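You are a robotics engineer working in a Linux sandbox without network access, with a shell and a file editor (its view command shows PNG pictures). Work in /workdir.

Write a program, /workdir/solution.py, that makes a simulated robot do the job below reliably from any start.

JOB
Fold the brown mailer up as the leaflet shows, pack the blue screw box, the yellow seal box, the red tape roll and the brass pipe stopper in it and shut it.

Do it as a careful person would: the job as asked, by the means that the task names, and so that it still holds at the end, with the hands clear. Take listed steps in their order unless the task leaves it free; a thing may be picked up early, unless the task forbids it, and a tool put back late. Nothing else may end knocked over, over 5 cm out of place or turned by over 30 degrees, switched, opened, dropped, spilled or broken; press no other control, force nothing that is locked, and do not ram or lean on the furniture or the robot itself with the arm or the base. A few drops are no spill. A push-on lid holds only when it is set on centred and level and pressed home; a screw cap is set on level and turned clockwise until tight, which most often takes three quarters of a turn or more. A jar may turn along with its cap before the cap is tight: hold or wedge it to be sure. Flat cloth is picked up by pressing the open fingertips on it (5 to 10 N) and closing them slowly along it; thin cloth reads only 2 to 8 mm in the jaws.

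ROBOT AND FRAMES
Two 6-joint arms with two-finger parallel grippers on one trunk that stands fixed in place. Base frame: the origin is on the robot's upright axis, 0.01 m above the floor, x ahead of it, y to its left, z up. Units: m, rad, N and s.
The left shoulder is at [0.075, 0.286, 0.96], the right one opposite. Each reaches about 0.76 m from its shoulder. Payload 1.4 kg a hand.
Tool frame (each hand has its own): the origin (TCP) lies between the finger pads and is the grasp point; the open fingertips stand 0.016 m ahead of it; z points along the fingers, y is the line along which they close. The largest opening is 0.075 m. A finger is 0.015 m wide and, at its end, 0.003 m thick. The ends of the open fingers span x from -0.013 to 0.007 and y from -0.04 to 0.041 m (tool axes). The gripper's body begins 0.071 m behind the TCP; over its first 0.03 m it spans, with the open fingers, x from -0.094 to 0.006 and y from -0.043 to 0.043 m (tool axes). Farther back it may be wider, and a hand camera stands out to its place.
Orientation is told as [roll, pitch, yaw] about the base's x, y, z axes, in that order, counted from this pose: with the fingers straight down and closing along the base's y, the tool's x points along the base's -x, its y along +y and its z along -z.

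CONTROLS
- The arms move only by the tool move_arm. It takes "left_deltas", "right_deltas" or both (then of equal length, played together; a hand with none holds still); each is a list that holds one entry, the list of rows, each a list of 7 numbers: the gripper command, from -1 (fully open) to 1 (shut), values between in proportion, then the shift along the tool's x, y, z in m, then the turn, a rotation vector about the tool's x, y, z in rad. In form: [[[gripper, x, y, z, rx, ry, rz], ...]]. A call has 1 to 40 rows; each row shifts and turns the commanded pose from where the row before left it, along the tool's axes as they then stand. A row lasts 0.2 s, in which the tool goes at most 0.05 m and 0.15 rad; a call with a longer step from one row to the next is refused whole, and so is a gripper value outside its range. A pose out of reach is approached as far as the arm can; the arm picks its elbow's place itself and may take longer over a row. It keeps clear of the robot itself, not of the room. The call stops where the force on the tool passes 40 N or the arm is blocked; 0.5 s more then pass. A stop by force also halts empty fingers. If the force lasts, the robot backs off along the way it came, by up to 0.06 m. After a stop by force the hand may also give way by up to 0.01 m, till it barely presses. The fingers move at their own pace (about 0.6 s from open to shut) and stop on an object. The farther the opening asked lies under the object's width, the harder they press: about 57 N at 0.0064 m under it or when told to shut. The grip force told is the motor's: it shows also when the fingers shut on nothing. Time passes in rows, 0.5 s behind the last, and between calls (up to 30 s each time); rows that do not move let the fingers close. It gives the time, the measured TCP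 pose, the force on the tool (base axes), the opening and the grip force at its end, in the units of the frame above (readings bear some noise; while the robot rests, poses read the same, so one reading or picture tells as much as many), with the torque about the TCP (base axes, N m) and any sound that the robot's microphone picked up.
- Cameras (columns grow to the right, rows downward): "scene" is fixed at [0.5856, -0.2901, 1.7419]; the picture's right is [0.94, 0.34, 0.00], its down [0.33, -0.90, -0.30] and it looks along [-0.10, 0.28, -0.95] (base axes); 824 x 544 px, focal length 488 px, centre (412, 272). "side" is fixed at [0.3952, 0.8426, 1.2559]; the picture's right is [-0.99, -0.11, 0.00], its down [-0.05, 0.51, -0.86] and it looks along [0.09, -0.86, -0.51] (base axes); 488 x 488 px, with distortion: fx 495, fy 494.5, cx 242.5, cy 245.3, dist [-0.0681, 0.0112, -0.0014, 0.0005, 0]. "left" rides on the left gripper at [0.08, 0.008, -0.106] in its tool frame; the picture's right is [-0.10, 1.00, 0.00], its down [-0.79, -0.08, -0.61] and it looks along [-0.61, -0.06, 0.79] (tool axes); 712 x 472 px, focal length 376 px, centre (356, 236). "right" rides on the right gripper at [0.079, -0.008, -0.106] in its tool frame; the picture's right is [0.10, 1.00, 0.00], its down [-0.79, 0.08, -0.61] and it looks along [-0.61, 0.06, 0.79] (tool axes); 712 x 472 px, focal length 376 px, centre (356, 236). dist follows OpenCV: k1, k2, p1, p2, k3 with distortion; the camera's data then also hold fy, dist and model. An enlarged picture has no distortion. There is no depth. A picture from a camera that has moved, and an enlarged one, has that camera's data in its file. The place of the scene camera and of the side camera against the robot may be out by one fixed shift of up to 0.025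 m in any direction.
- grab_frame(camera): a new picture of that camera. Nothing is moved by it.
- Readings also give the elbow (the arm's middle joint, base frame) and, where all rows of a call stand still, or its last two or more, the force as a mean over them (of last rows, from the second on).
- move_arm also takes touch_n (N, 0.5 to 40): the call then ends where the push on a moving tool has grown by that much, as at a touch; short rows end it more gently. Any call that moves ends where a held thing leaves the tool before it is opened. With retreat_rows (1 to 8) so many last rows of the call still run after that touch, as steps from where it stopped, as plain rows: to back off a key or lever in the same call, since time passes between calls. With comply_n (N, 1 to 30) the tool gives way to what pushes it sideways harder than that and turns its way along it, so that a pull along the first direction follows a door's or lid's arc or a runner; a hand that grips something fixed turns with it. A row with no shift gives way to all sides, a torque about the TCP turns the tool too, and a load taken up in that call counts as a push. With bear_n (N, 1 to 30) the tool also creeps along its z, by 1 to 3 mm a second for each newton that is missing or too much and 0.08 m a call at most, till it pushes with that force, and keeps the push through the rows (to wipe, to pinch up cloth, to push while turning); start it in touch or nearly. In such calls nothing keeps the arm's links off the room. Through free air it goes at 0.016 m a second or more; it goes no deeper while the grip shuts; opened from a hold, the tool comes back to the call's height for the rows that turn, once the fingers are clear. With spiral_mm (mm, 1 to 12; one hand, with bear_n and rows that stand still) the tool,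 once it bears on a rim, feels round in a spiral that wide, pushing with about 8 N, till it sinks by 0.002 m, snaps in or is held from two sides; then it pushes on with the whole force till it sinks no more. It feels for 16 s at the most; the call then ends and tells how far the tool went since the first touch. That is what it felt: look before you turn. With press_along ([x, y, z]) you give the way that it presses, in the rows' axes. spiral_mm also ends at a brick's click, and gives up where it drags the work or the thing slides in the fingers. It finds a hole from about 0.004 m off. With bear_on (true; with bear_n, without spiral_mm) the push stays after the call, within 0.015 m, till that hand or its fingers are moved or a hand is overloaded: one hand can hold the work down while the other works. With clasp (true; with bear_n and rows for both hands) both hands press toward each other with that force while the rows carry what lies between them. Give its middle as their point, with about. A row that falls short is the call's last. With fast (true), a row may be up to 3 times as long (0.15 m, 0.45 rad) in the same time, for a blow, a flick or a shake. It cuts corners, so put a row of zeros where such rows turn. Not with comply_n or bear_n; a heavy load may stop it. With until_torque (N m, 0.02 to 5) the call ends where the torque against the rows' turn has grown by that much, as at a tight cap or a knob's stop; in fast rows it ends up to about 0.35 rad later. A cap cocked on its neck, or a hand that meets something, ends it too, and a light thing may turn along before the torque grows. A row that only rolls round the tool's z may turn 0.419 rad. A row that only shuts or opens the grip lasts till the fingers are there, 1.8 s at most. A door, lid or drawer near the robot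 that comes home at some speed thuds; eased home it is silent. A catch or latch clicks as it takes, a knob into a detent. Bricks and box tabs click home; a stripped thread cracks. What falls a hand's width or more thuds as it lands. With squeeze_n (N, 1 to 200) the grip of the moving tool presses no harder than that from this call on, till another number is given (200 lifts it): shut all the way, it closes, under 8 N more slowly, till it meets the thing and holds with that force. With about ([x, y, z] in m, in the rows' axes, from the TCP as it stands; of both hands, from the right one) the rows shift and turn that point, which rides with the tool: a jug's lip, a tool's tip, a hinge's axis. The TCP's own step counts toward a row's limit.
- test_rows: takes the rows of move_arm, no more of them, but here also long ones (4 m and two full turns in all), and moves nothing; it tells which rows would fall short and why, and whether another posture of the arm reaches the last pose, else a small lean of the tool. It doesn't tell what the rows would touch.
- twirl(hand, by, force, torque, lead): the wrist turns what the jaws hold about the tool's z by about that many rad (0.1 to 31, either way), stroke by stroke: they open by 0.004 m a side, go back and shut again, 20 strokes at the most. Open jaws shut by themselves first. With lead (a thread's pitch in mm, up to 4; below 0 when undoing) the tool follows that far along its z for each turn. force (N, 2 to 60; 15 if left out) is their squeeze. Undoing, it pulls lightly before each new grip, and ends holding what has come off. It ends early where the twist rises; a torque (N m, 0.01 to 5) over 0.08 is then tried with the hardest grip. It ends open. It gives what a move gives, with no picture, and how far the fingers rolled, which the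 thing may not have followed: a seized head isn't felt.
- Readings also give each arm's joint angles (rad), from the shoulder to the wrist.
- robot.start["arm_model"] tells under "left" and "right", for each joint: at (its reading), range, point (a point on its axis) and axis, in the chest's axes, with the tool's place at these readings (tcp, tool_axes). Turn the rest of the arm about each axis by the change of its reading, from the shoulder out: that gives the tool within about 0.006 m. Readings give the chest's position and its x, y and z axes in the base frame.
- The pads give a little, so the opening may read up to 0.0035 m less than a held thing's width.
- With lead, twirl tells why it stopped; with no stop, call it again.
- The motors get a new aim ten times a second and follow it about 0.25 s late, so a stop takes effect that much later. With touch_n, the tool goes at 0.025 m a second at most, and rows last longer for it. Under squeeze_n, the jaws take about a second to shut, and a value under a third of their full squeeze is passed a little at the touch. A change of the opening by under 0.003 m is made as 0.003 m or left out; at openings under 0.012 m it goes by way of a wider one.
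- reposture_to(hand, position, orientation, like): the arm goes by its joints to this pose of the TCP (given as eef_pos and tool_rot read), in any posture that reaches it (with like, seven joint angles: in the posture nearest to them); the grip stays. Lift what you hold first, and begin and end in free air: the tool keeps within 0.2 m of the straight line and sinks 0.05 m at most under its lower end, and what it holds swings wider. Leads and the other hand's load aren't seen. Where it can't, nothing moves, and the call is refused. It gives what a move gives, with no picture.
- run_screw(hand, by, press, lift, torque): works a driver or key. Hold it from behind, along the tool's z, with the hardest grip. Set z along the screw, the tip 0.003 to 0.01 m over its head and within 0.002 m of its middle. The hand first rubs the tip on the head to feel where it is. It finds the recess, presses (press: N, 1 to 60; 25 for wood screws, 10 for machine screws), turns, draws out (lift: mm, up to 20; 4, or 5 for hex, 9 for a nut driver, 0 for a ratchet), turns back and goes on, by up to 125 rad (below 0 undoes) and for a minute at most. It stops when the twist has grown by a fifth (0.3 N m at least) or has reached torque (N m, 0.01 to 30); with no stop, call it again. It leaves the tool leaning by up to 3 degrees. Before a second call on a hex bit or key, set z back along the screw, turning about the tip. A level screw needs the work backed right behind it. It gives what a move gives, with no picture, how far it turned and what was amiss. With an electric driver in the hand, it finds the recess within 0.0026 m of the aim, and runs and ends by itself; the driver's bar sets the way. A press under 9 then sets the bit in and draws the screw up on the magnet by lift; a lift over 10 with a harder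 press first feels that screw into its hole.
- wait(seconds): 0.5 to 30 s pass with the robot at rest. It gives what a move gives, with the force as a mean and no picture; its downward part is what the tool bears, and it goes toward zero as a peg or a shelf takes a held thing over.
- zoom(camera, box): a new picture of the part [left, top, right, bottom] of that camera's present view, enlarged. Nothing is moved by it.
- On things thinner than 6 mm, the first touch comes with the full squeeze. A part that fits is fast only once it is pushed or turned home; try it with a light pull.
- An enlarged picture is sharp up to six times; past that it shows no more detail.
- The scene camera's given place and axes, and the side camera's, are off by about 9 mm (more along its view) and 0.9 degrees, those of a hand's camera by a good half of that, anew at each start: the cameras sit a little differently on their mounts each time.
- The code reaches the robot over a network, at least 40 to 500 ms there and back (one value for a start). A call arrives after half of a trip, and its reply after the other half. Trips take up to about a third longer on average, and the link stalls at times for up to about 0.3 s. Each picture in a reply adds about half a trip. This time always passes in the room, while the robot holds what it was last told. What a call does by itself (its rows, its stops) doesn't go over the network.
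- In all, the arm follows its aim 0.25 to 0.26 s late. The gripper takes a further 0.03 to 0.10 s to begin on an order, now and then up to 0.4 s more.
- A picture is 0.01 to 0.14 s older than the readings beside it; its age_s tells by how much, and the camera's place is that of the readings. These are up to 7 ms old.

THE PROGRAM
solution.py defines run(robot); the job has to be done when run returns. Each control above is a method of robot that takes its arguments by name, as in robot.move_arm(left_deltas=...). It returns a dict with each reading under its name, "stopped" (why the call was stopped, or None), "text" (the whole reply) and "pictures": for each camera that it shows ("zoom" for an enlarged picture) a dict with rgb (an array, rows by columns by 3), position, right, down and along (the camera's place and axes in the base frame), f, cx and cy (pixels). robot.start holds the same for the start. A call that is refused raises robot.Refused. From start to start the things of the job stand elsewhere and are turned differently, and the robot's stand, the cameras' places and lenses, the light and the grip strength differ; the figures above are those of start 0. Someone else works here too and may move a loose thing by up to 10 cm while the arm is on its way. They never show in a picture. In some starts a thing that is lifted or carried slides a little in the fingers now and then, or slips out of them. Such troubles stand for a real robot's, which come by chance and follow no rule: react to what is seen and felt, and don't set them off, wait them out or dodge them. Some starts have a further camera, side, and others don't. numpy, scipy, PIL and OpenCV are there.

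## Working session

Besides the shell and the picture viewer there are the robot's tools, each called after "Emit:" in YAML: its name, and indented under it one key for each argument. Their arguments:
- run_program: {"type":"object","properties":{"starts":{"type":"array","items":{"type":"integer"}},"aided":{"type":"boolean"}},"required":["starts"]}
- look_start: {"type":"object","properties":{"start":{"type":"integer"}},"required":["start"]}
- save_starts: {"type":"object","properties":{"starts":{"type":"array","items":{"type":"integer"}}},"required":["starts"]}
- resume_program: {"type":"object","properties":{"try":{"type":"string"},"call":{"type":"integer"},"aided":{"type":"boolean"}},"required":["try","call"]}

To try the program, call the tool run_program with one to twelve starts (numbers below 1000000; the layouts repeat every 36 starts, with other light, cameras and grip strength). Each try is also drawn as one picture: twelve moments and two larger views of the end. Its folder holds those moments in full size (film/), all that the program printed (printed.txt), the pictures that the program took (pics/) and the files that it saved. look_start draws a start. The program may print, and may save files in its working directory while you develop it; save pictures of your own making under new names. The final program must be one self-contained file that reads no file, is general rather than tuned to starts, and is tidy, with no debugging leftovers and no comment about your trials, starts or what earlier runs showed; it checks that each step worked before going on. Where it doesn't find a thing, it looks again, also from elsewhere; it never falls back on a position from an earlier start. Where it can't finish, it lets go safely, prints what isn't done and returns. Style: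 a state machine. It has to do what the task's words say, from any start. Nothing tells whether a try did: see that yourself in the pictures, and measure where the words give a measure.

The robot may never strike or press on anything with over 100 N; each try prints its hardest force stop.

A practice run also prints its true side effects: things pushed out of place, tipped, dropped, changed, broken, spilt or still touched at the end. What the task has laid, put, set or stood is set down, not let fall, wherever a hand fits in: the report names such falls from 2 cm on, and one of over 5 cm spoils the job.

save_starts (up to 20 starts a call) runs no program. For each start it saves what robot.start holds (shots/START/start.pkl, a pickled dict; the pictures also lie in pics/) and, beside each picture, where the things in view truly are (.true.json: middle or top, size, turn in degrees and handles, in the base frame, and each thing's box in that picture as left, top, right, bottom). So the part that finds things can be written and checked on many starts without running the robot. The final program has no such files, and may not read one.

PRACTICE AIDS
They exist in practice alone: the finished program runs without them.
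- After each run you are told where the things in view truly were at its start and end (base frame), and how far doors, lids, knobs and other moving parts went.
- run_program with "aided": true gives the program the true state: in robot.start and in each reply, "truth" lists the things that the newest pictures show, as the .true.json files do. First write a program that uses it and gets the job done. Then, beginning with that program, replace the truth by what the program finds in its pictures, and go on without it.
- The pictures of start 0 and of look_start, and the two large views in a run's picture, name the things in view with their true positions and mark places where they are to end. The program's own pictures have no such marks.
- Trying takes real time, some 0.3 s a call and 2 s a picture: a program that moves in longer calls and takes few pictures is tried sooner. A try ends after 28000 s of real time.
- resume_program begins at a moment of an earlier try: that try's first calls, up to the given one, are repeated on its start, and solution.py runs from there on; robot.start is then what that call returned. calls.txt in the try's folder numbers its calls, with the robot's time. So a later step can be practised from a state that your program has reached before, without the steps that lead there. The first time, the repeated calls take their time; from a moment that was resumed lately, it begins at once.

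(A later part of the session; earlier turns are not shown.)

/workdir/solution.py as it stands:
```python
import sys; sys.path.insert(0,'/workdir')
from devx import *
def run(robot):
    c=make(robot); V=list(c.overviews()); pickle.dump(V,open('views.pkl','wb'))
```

View /workdir/pics/m.png

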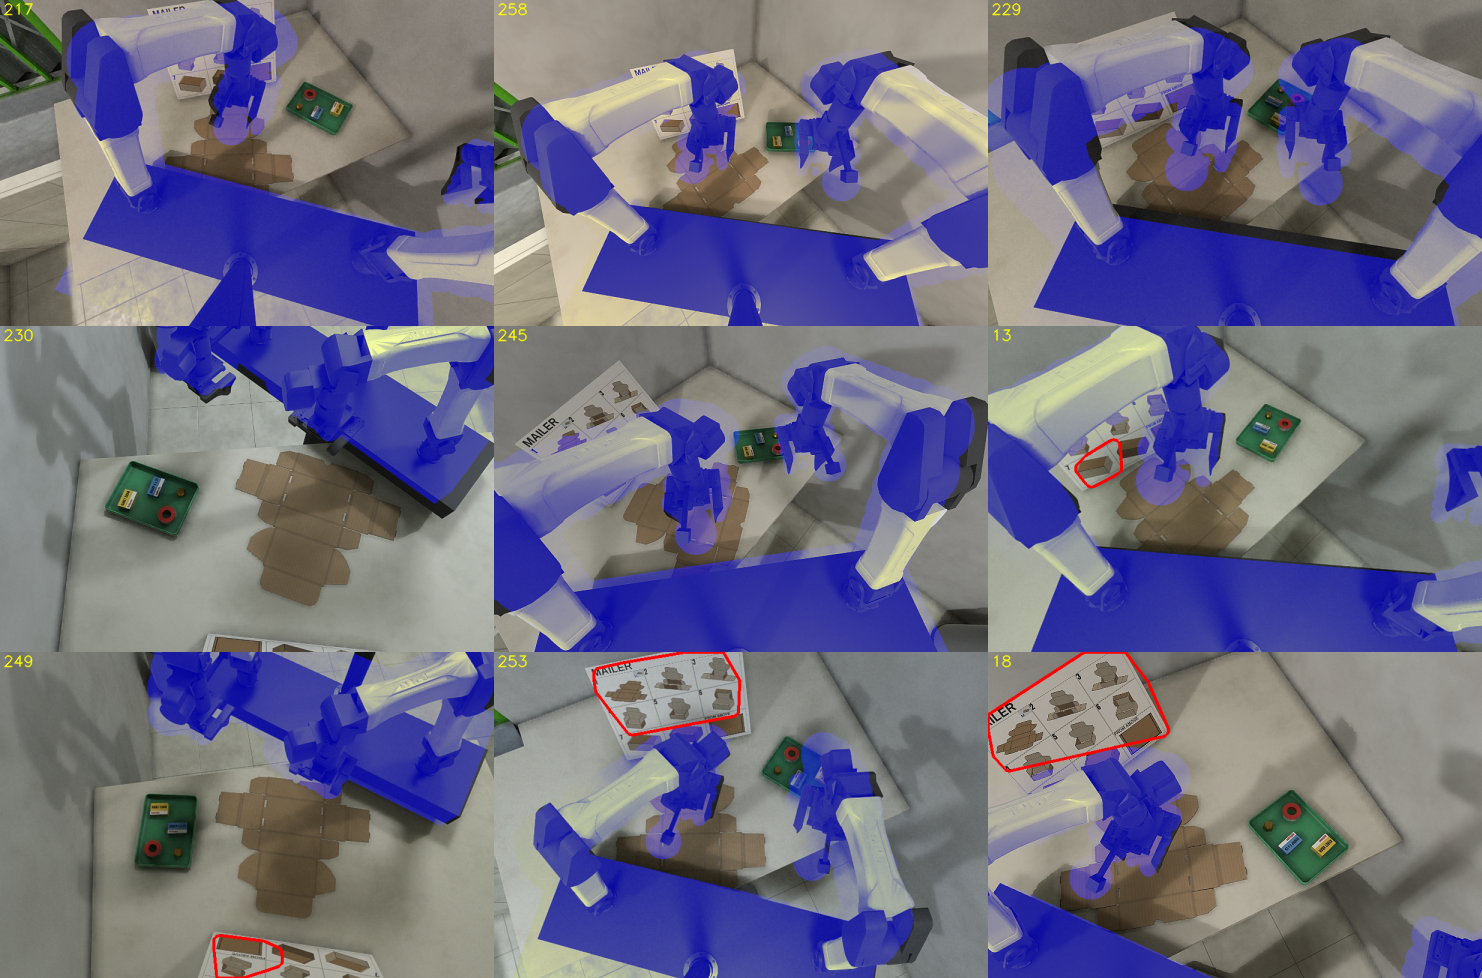

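```bash
cd /workdir && ls && wc -l src/*.py && cat build.py && cat fr
```

```text
__pycache__
ang.py
bodyfit.py
build.py
cal33.pkl
calall.pkl
calfit.py
calval.pkl
crop.py
dbg.py
dev.py
devx.py
dry.py
ed.py
edges.pkl
feas.py
flex.pkl
flexfit.py
fr
full.py
fz.py
gfit.py
gfit2.py
guard.pkl
guard0.pkl
hook.py
kin.py
lay.py
lg
lib.py
m1.py
m2.py
m3.py
m4.py
m5.py
m6.py
m7.py
m8.py
maps.py
maps2.py
model.py
mont.py
old_lid.txt
ops.py
p36
pic.py
pics
plan36.py
pnp.py
pnp5.pkl
prim.py
rect.py
room.py
rooms.pkl
rp.py
rs
runs
search.py
shots
sl
solution.py
src
src_v11
src_v12
src_v13
src_v14
src_v7
st.py
start0
stt.py
t_edge.py
t_lid.py
t_room.py
t_things.py
t_vis.py
tab.py
tab2.py
tips.py
top.py
top2.py
tr.py
v.py
   121 src/10_geometry.py
   163 src/20_arm.py
   141 src/30_mailer.py
    65 src/35_things.py
   306 src/40_vision.py
   335 src/50_cell.py
   381 src/60_hands.py
   402 src/70_folding.py
   194 src/80_packing.py
   200 src/90_job.py
  2308 total
import glob,sys,re
s='\n\n'.join(open(f).read().strip('\n')+'\n' for f in sorted(glob.glob('/workdir/src/*.py')))
open('/workdir/full.py','w').write(s)
if 'final' in sys.argv:
    s=re.sub(r'^ *(self\.p\(|self\.see\(|view\.score).*\n','',s,flags=re.M)
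    compile(s,'solution.py','exec'); open('/workdir/solution.py','w').write(s)
#!/bin/sh
cat > /workdir/solution.py <<F
import sys; sys.path.insert(0,'/workdir')
from devx import *
def run(robot):
    c=make(robot); ${2:-pass}
    go(c,'find_blank',${1:-3})
F
cd /workdir; python3 build.py
```

```bash
cd /workdir && cat src/50_cell.py
```

```text
# ---------------------------------------------------------------- moving and looking

PARKED = np.array([-65, -38, 130, 78, 90, 80]) * DEG       # folded up over the trunk
LEAFLET = 290       # height of the leaflet, which leans back on its stand


def other(side):
    return SIDES[side == 'left']


class Cell:
    """The robot at the table, and what it knows about the mailer."""

    def __init__(self, robot):
        self.robot = robot
        self.arms = {side: Arm(side, robot.start) for side in SIDES}
        self.place = level(380, 0, 750, 0)      # the middle of the arms' reach: where the search begins
        self.height = self.place[2, 3]
        self.angles = {}
        self.things, self.packed = {}, {}       # the loose things by name: on the table, and in the mailer's frame
        self.handled = None                     # the one that a hand is meant to touch
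        self.leaflet = self.table = None        # fences round the leaflet and round what is known to be table
        self.lean = np.zeros(3)                 # of the leaflet
        self.scene_error = np.eye(4)
        self.tints = dict.fromkeys(robot.start['pictures'], 0)
        self.shots = []
        self.heard = ''

    def call(self, name, **arguments):
        reply = getattr(self.robot, name)(**arguments)
        for side, arm in self.arms.items():
            if side + '_eef_pos' in reply:
                arm.note(reply)
        return reply

    def send(self, orders, pace, spin, squeeze):
        """Plays lists of (pose, opening), one for each hand, with at most pace and spin to a row."""
        marks = {side: [(self.arms[side].order, None)] for side in orders}
        for k in range(max(map(len, orders.values()))):
            goals = {side: path[min(k, len(path) - 1)] for side, path in orders.items()}
            ways = [to_vector(inv(marks[side][-1][0]) @ goals[side][0]) for side in orders]
            count = int(max(max(norm(way[:3]) / pace, norm(way[3:]) / spin) for way in ways) - 1e-6) + 1
            for side, (pose, opening) in goals.items():
                marks[side] += [(between(marks[side][-1][0], pose, (i + 1) / count), opening) for i in range(count)]
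        rows = {side + '_deltas': [[[float(np.clip(1 - 2 * opening / OPEN, -1, 1)),
                                     *(to_vector(inv(last) @ pose) * np.repeat([.001, DEG], 3)).tolist()]
                                    for (last, _), (pose, opening) in zip(path, path[1:41])]]
                for side, path in marks.items()}
        reply = self.call('move_arm', **rows, squeeze_n=squeeze)
        self.heard += str(reply.get('heard', ''))
        trouble = reply['stopped'] or 'out of reach' in reply['text'] and 'a pose was out of reach'
        eased = (not any(arm.load for arm in self.arms.values())        # card that gives way feels like a loss
                 and re.search(r'row (\d+).*left the tool', trouble or ''))
        done = int(eased[1]) if eased else 40
        rest = {side: path[done + 1:] or path[-1:] for side, path in marks.items()}
        for side, arm in self.arms.items():
            if side in marks:
                arm.order, arm.opening = marks[side][:done + 1][-1]
                arm.squeeze = squeeze
            if reply['stopped'] or trouble and side in marks:
                rest.setdefault(side, [(arm.order, arm.opening)])
                arm.order = arm.read
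        if trouble and not eased:
            raise Setback(trouble)
        if eased or max(map(len, marks.values())) > done + 1:
            self.send(rest, pace, spin, squeeze)

    def move(self, paths, pace=12, spin=6, squeeze=200):
        """Takes each hand named in paths through its steps."""
        orders = {}
        for side, steps in paths.items():
            arm = self.arms[side]
            true, q = arm.aim(steps)
            if arm.leeway(q).min() < -.12 or self.room(side, (true, q), steps[0].width, None) < -10:
                raise Setback(f'the {side} arm cannot make this move')
            poses = arm.tool(np.clip(q, arm.low + .005, arm.high - .005))
            orders[side] = [(pose, step.width) for pose, step in zip(poses, steps)]
        self.send(orders, pace, spin, squeeze)

    def sweep(self, side, steps=None):
        """Centres and radii of balls that cover an arm along these steps, or as it stands: truly, and as it reads."""
        arm = self.arms[side]
        q = np.array(arm.aim(steps)) if steps else arm.joints(np.array([[arm.pose()] * 2, [arm.read, arm.order]]))
        centres, radii = arm.balls(q, max(step.width for step in steps) if steps else arm.width)
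        return centres.reshape(2, -1, 3), np.tile(radii, q.shape[1])

    def room(self, side, q, width, beside):
        """The least distance of the arm, at its true and its read angles, from the trunk, itself and the balls beside it."""
        centres, radii = self.arms[side].balls(np.array(q), width)
        nearest = np.min([box_distance(centres, *box) for box in TRUNK], 0)
        if beside:
            apart = [(cdist(own.reshape(-1, 3), others) - beside[1]).min(1) for own, others in zip(centres, beside[0])]
            nearest = np.minimum(nearest, np.reshape(apart, nearest.shape) - 4)
        upper_arm = norm(centres[0, ..., -5:, :] - centres[0][..., [CAMERA], :]).min() - radii[-1] - radii[CAMERA]
        return min((nearest - radii).min(), upper_arm)

    def clutter(self, points):
        """How far the points are from the loose things and from the leaflet."""
        far = [thing.distance(points) for name, thing in self.things.items() if name != self.handled]
        if self.leaflet is not None:
            high = points[..., 2:] - self.height
            far.append(np.maximum(outside(self.leaflet, points - high * self.lean) - 12, high[..., 0] - LEAFLET))
        return np.min(far, 0, initial=1000)

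    def clearance(self, side, q, step, first=0):
        """The least distance of the arm's balls from other things and, from the first on, from table and mailer."""
        centres, radii = self.arms[side].balls(q, step.width)
        frames = (self.place if step.place is None else step.place) @ panel_frames({**self.angles, **step.angles})
        nearest = np.minimum(card_distance(frames, centres), centres[..., 2] - self.place[2, 3])
        return min((nearest - radii)[..., first:].min(), (self.clutter(centres) - radii).min())

    def ease(self, side, steps, beside=None, first=BLADES):
        """How comfortably a hand can make these steps, its first balls touching the work; below 0 it cannot."""
        arm, width = self.arms[side], max(step.width for step in steps)
        leeway = arm.leeway(arm.undrifted(np.array([step.pose for step in steps])) - arm.offset).min()
        if leeway < -.05:
            return leeway - 1
        true, ordered = arm.aim(steps)
        ease = min(leeway, arm.leeway(ordered).min(), self.room(side, (true, ordered), width, beside) / 150)
        return ease if ease < 0 else min(ease, *(self.clearance(side, *part, first) / 20 for part in zip(true, steps)))

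    def find_way(self, side, step, margin):
        """The shortest way, as joint angles, on which a hand gets to a step with this margin all round, or None."""
        arm, beside = self.arms[side], self.sweep(other(side))
        ends = np.array([arm.joints(arm.order), arm.aim([step])[1][0]])
        hand = Step(step.pose, max(arm.width, step.width))

        def free(q):
            true = arm.true_angles(q)
            return np.array([self.room(side, (true, q), hand.width, beside), self.clearance(side, true, hand),
                             arm.leeway(q).min() * 500, 500 - abs(arm.tool(q)[..., 1, 3]).max()])

        def raised(q, height, lean):
            pose = arm.tool(q)
            inward = unit((arm.shoulder - pose[:3, 3]) * [1, 1, 0]) * lean
            return np.clip(arm.joints(shift(*(inward + Z) * height) @ pose), arm.low + .05, arm.high - .05)

        def leg(a, b):
            return np.linspace(marks[a], marks[b], int(abs(marks[b] - marks[a]).max() / .07) + 2)[1:]
        need, chance = np.minimum(margin, np.minimum(*map(free, ends)) - [2, 2, 2, 30]), np.random.default_rng(margin)
        marks = [raised(*how) for how in product([*ends, ends.mean(0)], (50, 110, 180), (.2, 1))]
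        marks += [q + chance.normal(0, spread, 6) for q, spread in product(marks, (.15, .3, .45, .6))]
        marks = np.array([*ends, *(q for q in marks if all(free(q) >= need))])
        apart = cdist(marks, marks, w=(4, 4, 3, 1, 1, .3))
        queue, reached = [(apart[0, k] + apart[k, 1], apart[0, k], [0, k]) for k in range(1, len(marks))], {0}
        heapify(queue)
        while queue:
            _, far, route = heappop(queue)
            if route[-1] not in reached and all(free(leg(*route[-2:])) >= need):
                if route[-1] == 1:
                    return np.concatenate(list(map(leg, route, route[1:])))
                reached.add(route[-1])
                for k, more in enumerate(apart[route[-1]]):
                    heappush(queue, (far + more + apart[k, 1], far + more, route + [k]))
        return None

    def travel(self, side, step, squeeze=200):
        """Takes a hand through free air to a step."""
        arm = self.arms[side]
        for margin in (15, 5):
            if (path := self.find_way(side, step, margin)) is not None:
                self.send({side: [(pose, step.width) for pose in arm.tool(path)]}, 48, 8.4, squeeze)
                if norm(to_vector(inv(arm.order) @ arm.read) / np.repeat([8, 3], 3)) > 1 + arm.load:
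                    arm.order = arm.read
                return
        raise Setback(f'the {side} arm finds no free way')

    def park(self, *sides):
        for arm in map(self.arms.get, sides):
            if abs(arm.joints(arm.read) - PARKED).max() > .15:
                self.travel(arm.side, Step(arm.tool(arm.true_angles(PARKED)), OPEN))

    def dwell(self, seconds=7):
        """Holds still while a bent crease takes its set."""
        if trouble := self.call('wait', seconds=seconds)['stopped']:
            for arm in self.arms.values():
                arm.order = arm.read
            raise Setback(trouble)

    def view(self, camera, box=None):
        """A new picture, with the parts that the robot hides marked."""
        reply = (self.call('grab_frame', camera=camera) if box is None else
                 self.call('zoom', camera=camera, box=[int(edge) for edge in box]))
        picture = reply['pictures'][camera if box is None else 'zoom']
        if camera in SIDES:
            arm = self.arms[camera]
            view = View(picture, arm.pose(False) @ arm.mount, self.tints[camera])
            view.hide_hand(arm.pose(False), arm.width)
        else:
            error = self.scene_error if camera == 'scene' else np.eye(4)
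            view = View(picture, error @ camera_pose(picture), self.tints[camera])
        self.tints[camera] = view.tints
        view.hide_box(TRUNK[0])
        for side, arm in self.arms.items():
            if side != camera:
                view.hide_balls(*arm.balls(arm.joints(arm.pose(False)), arm.width))
        return view

    def overhead(self, point, radius):
        """An enlarged picture from the scene camera of what lies within radius of a point."""
        picture = self.robot.start['pictures']['scene']
        size = np.array(picture['rgb'].shape[1::-1])
        x, y, depth = apply(inv(self.scene_error @ camera_pose(picture)), point)
        half = size / size[1] * min(radius * picture['f'] / depth, size[1] / 2 - 1)
        middle = np.clip([picture['cx'], picture['cy']] + picture['f'] * np.array([x, y]) / depth, half, size - half)
        return self.view('scene', [*middle - half, *middle + half])

    def match(self, view, free=None, doubt=(10, 10, 1, .15, .15, 4)):
        """The best fit of the mailer to a view; free names panels and the angles that they may have."""
        flat, fits = level(*self.place[:2, 3], self.height, heading(self.place)), []
        for reach, turns in ((0, [0]), (45, range(-12, 13, 2)), (150, range(-40, 41, 2))):
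            place, angles = find_mailer(view, flat, self.angles, reach, turns) if reach else flat, dict(self.angles)
            if free:
                place = fit_mailer(view, place, angles, doubt, (), (14, 8, 4)).place
                for name, choices in free.items():
                    angles[name] = find_angle(view, place, angles, name, choices)
            fits.append(fit_mailer(view, place, angles, doubt, list(free or ()), (14, 8, 4, 3, 3)[bool(free):]))
            if fits[-1].share > .75:
                break
        return max(fits, key=lambda fit: fit.share * fit.matched.sum() ** .5)

    def hover(self, side, point, lowest):
        """Takes a hand to where its camera looks down on a point; tells whether there is such a place."""
        shoulder = self.arms[side].shoulder
        away = (point - shoulder) * [1, 1, 0]
        for height, farthest in product((lowest, lowest + 50), (470, 420, 370)):
            x, y, _ = shoulder + unit(away) * np.clip(norm(away) - .8 * height + 35, 250, farthest)
            step = Step(level(x, y, self.height + height, heading(axes(X, away, Z))) @ turn(1, np.pi), OPEN)
            if self.ease(side, [step], first=0) > .05:
                self.travel(side, step)
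                return True
        return False

    def views(self, point, radius):
        """Pictures of what lies about a point: by the scene camera, then by each hand from above."""
        self.park(*SIDES)
        yield self.overhead(point, radius)
        for side in SIDES:
            if self.hover(side, point, 200):
                view = self.view(side)
                self.park(side)
                yield view

    def overviews(self):
        """Wide pictures of the table: by the scene camera, then by the hands from high up."""
        self.park(*SIDES)
        yield self.view('scene')
        for side, bearing in (('left', -30), ('left', 5), ('left', 38), ('right', 40)):
            if self.hover(side, apply(level(*self.arms[side].shoulder, bearing), 520 * X), 330):
                view = self.view(side)
                self.park(side)
                yield view

    def recognise(self, view, free=None):
        """Brings the mailer's place, and the free angles, up to date; tells whether the view shows the mailer."""
        for doubt in (1, 4):
            fit = self.match(view, free, (10, 10, doubt, .15 * doubt, .15 * doubt, 4))
            if fit.share >= .5 and fit.matched.sum() >= 40:
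                self.place = fit.place
                self.angles.update({name: fit.angles[name] for name in free or () if fit.matched[family(name)].sum() > 5})
                return True
        return False

    def locate(self, free=None):
        """Finds the mailer again, with both hands out of the way."""
        if not any(self.recognise(view, free) for view in self.views(apply(self.place, (0, 50, 30)), 260)):
            raise Setback('the mailer is not to be seen')

    def inside(self, point):
        return box_distance(apply(inv(self.place), point)[:2], (-88, -56), (88, 56)) < 0

    def floor(self, name):
        """What tells how high the surface is on which this thing lies at a point: nan where a packed one lies."""
        def height(point):
            if any(packed.moved(self.place).beside(point) < 0 for packed in self.packed.values()):
                return np.nan
            on_tray = name != TRAY and TRAY in self.things and self.things[TRAY].beside(point) < 0
            return self.height - CARD / 2 + (4 if on_tray else CARD * self.inside(point))
        return height

    def search(self, name):
        """Finds a loose thing: where it was, where any camera shows its colour, or from elsewhere."""
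        def views():
            if name in self.things:
                yield self.overhead(last, radius)
            for camera in sorted(set(self.robot.start['pictures']) - set(SIDES)):
                for _, foot in find_patches(self.view(camera), kind, floor):
                    yield from islice(self.views(foot, radius), 1 if camera == 'scene' else 3)
            yield from self.views(last, 2 * radius)
        kind, floor, radius = KINDS[name], self.floor(name), 100 + KINDS[name].size[1] / 3
        last = self.things[name].frame[:3, 3] if name in self.things else self.place[:3, 3]
        self.park(*SIDES)
        for view in views():
            if found := find_thing(view, kind, floor):
                self.things[name] = found
                return True
        return False

    def gauge(self, side, step):
        """Takes one picture of the flat blank for the calibration of the arms."""
        arm = self.arms[side]
        self.travel(side, step)
        view = self.view(side)
        flat = level(*self.place[:3, 3], heading(self.place))
        fits = [fit_mailer(view, find_mailer(view, shift(z=rise) @ flat, {}, 75, range(-12, 13, 2)), {},
                           (20, 20, 20, 4, 4, 4), (), (30, 20, 14, 8, 4, 3, 3))
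                for rise in ((0,) if any(shot[0] == side for shot in self.shots) else (-25, 0, 25))]
        fit = max(fits, key=lambda fit: fit.share)
        if fit.share > .7 and fit.matched.sum() > 80:
            self.shots.append((side, arm.joints(arm.read), inv(fit.place) @ view.pose,
                               find_camera_place(view, arm.drawn_mount)))
            self.calibrate()

    def calibrate(self):
        """Fits the errors of the arms, the cameras' mounts and the blank's place to the pictures taken."""
        for side, arm in self.arms.items():
            places = [shot[3] for shot in self.shots if shot[0] == side and shot[3] is not None]
            if places:
                arm.drawn_mount[:3, 3] = np.median(places, 0)
        rough, tips = level(*self.place[:3, 3], heading(self.place)), shift(6, 0, 15.5)
        likely = np.repeat([.3, .6, 3, .3, .4, 3], [1, 2, 3, 6, 3, 3])

        def misses(v):
            self.place, out = rough @ level(*v[36:]), [v[:36]]
            for arm, part in zip(self.arms.values(), v[:36].reshape(2, 18) * likely):
                arm.offset, arm.flex = part[:6] * DEG, FLEX * (1 + part[6:12])
                arm.mount = tips @ from_vector([0, 0, 0, *part[12:15]]) @ inv(tips) @ arm.drawn_mount
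                arm.drift = (arm.tool(HOME) - arm.tool(HOME + arm.sag(HOME)))[:3, 3] + part[15:]
                shots = [shot for shot in self.shots if shot[0] == arm.side]
                if shots:
                    true = arm.tool(arm.true_angles(np.array([shot[1] for shot in shots])))
                    seen = self.place @ np.array([shot[2] for shot in shots]) @ inv(arm.mount)
                    out += [to_vector(d) / np.repeat([1, .3], 3) for d in inv(true) @ seen]
            return np.concatenate(out)
        misses(least_squares(misses, np.zeros(40), loss='soft_l1', f_scale=2, x_scale=10, max_nfev=40).x)
```

```bash
cd /workdir && cat src/90_job.py
```

```text
# ---------------------------------------------------------------- the job

# x, y and heading of the mailer about which the arms reach each part of the work best
FLAT_WORK, WALL_WORK, WING_WORK, LID_WORK = (385, 110, -50), (425, 100, -84), (370, 50, -80), (360, 50, -98)
RAISED = 16     # from this angle on a finger fits under a flap
AJAR = (30, 60), (50, 60), (70, 60), (80, 30), (55, 90)     # angles of lid and tuck on a box that is not shut
LEANING = {'back wall': range(0, 60, 2)}
TRIES = 5


def side_folds(side):
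    return {f'{side} outer wall': range(0, 93, 3), f'{side} inner wall': range(0, 150, 5)}


class Job(Packer):
    """The states of the job: each one does what is still missing of its part and gives the next state."""

    home = None     # where the tray stood
    tries = 0       # of the present state that have failed

    def review(self, folds):
        """Finds the mailer, and after a setback these folds too."""
        if self.tries and 'back wall' in folds:
            self.right_blank()
        self.locate(folds if self.tries else None)

    def find_blank(self):
        self.survey(3)
        self.map_table()
        return self.centre_blank

    def centre_blank(self):
        self.station = FLAT_WORK
        self.locate()
        self.bring()
        return self.calibrate_arms

    def calibrate_arms(self):
        self.survey(len(GAUGING))
        for side in SIDES:
            self.feel_tips(side)
        if self.search(TRAY):
            self.home = self.things[TRAY].frame
        return self.lift_edges

    def stand(self, name, least, *bent_to):
        """Raises a flap of the flat blank until it stays at the least angle or more."""
        for _ in range(5):
            if self.angles.get(name, 0) >= least:
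                return
            self.locate({name: range(0, 112, 4)} if self.tries or self.angles.get(name, 0) > 60 else None)
            if self.angles.get(name, 0) < RAISED:
                self.lift(name)
            elif self.angles[name] < least:
                self.bend(name, *bent_to)
        raise Setback(f'the {name} does not stay up')

    def lift_edges(self):
        for name in ('left inner wall', 'right inner wall', 'left back ear', 'right back ear', 'front wall'):
            self.stand(name, RAISED)
        return self.stand_flaps

    def stand_flaps(self):
        """Close to the trunk, a standing right ear is in the way of the hand that bends the front wall."""
        self.stand('left back ear', 85, 128, 158)
        if self.place[0, 3] > 355:
            self.stand('right back ear', 85, 128, 158)
        self.stand('front wall', 83, 149, 149)
        self.angles.update({f'{side} front ear': -14 for side in SIDES})      # the table has bent them back
        self.stand('right back ear', 85, 128, 158)
        return self.crease_back_wall

    def crease_back_wall(self):
        self.review(LEANING)
        self.crease_back()
        self.locate(LEANING)
        if self.angles['back wall'] < 30:
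            raise Setback('the back wall does not stay up')
        return self.turn_front_ears

    def turn_front_ears(self):
        self.station = WALL_WORK
        self.review({**LEANING, **{f'{side} front ear': range(-20, 104, 4) for side in SIDES}})
        self.bring()
        for side in SIDES:
            name = f'{side} front ear'
            if self.angles[name] < 85 or self.angles['front wall'] < 82:
                self.locate()
                self.swing_ear(side)
            if self.angles[name] < 85:
                raise Setback(f'the {name} does not stay in')
        self.locate({'front wall': range(68, 93, 4), 'back wall': range(24, 60, 2)})
        if self.angles['front wall'] < 82:
            raise Setback('the front wall leans out')
        return self.lock_right_wall

    def lock_wall(self, rolling, *raising):
        for jaws in raising:
            self.raise_side(jaws)
        self.roll(rolling)
        self.release(other(rolling.side), 40)
        self.release(rolling.side, 30)

    def lock_right_wall(self):
        self.review({'back wall': range(0, 93, 2), **side_folds('right')})
        self.lock_wall(*self.hold_back())
        return self.lock_left_wall

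    def lock_left_wall(self):
        self.review(side_folds('left'))
        self.lock_wall(*self.hold_wall())
        return self.bring_tray

    def tray_offset(self):
        return norm((self.things[TRAY].frame - self.home)[:2, 3])

    def bring_tray(self):
        self.locate()
        for name in (TRAY, *GOODS):
            self.search(name)
        if TRAY in self.things:
            if self.home is None or not self.tries and self.tray_offset() > 40:     # someone has moved it
                self.home = self.things[TRAY].frame
            self.fetch_tray()
        return self.pack_goods

    def pack_goods(self):
        for name in GOODS:
            if name not in self.packed:
                self.locate()
                self.settle(name)
        return self.return_tray

    def return_tray(self):
        if self.home is not None and self.search(TRAY) and self.tray_offset() > 15:
            frame = self.things[TRAY].frame
            self.draw_tray(level(*self.home[:3, 3], heading(frame) + (heading(self.home) - heading(frame) + 90) % 180 - 90))
        return self.fold_right_wing

    def fold_right_wing(self):
        self.station = WING_WORK
        self.review({'right wing': range(0, 112, 4)})
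        self.free_wing(self.fold_wing('right', False))
        self.release('left', 40)
        return self.fold_tuck

    def fold_tuck(self):
        self.locate()
        self.crease_tuck()
        return self.shut_box

    def shut_box(self):
        self.station = LID_WORK
        self.review({'lid': range(0, 60, 4), 'left wing': range(0, 112, 4)})
        clamp = self.fold_wing('left', True)
        self.release('right', 40)
        self.shut_lid(clamp)
        return self.seat_lid

    def seat_lid(self):
        self.locate()
        home = self.press_lid()
        self.park(*SIDES)
        view, shares = self.overhead(apply(self.place, (0, 0, 60)), 200), []
        for self.angles['lid'], self.angles['tuck'] in (*AJAR, (90, 90)):
            shares.append(self.match(view).share)
        if not home or shares[-1] < max(shares) - .05:
            raise Setback('the lid does not stay shut')

    def let_go(self):
        """Frees both hands and parks them, as far as that goes."""
        for side, arm in self.arms.items():
            arm.load = 0
            if abs(arm.joints(arm.read) - PARKED).max() > .15:
                with suppress(Setback, self.robot.Refused):
                    self.release(side, min(OPEN, max(40, arm.width + 10)))
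        for side in SIDES * 2:
            with suppress(Setback, self.robot.Refused):
                self.park(side)

    def work(self, state):
        """Runs the states; one that meets with a setback is begun again."""
        while state:
            try:
                self.p('==', self.n, state.__name__)
                state, self.tries = state(), 0
            except (Setback, self.robot.Refused) as setback:
                print(f'Setback in {state.__name__}: {setback}')
                self.p('!!', self.n, setback); self.failed()
                self.let_go()
                self.tries += 1
                if self.tries == TRIES:
                    print('Not done:', state.__name__.replace('_', ' '), 'and all that follows it.')
                    return
        print('The mailer is folded, packed and shut.')


def run(robot):
    job = Job(robot)
    job.work(job.find_blank)
```

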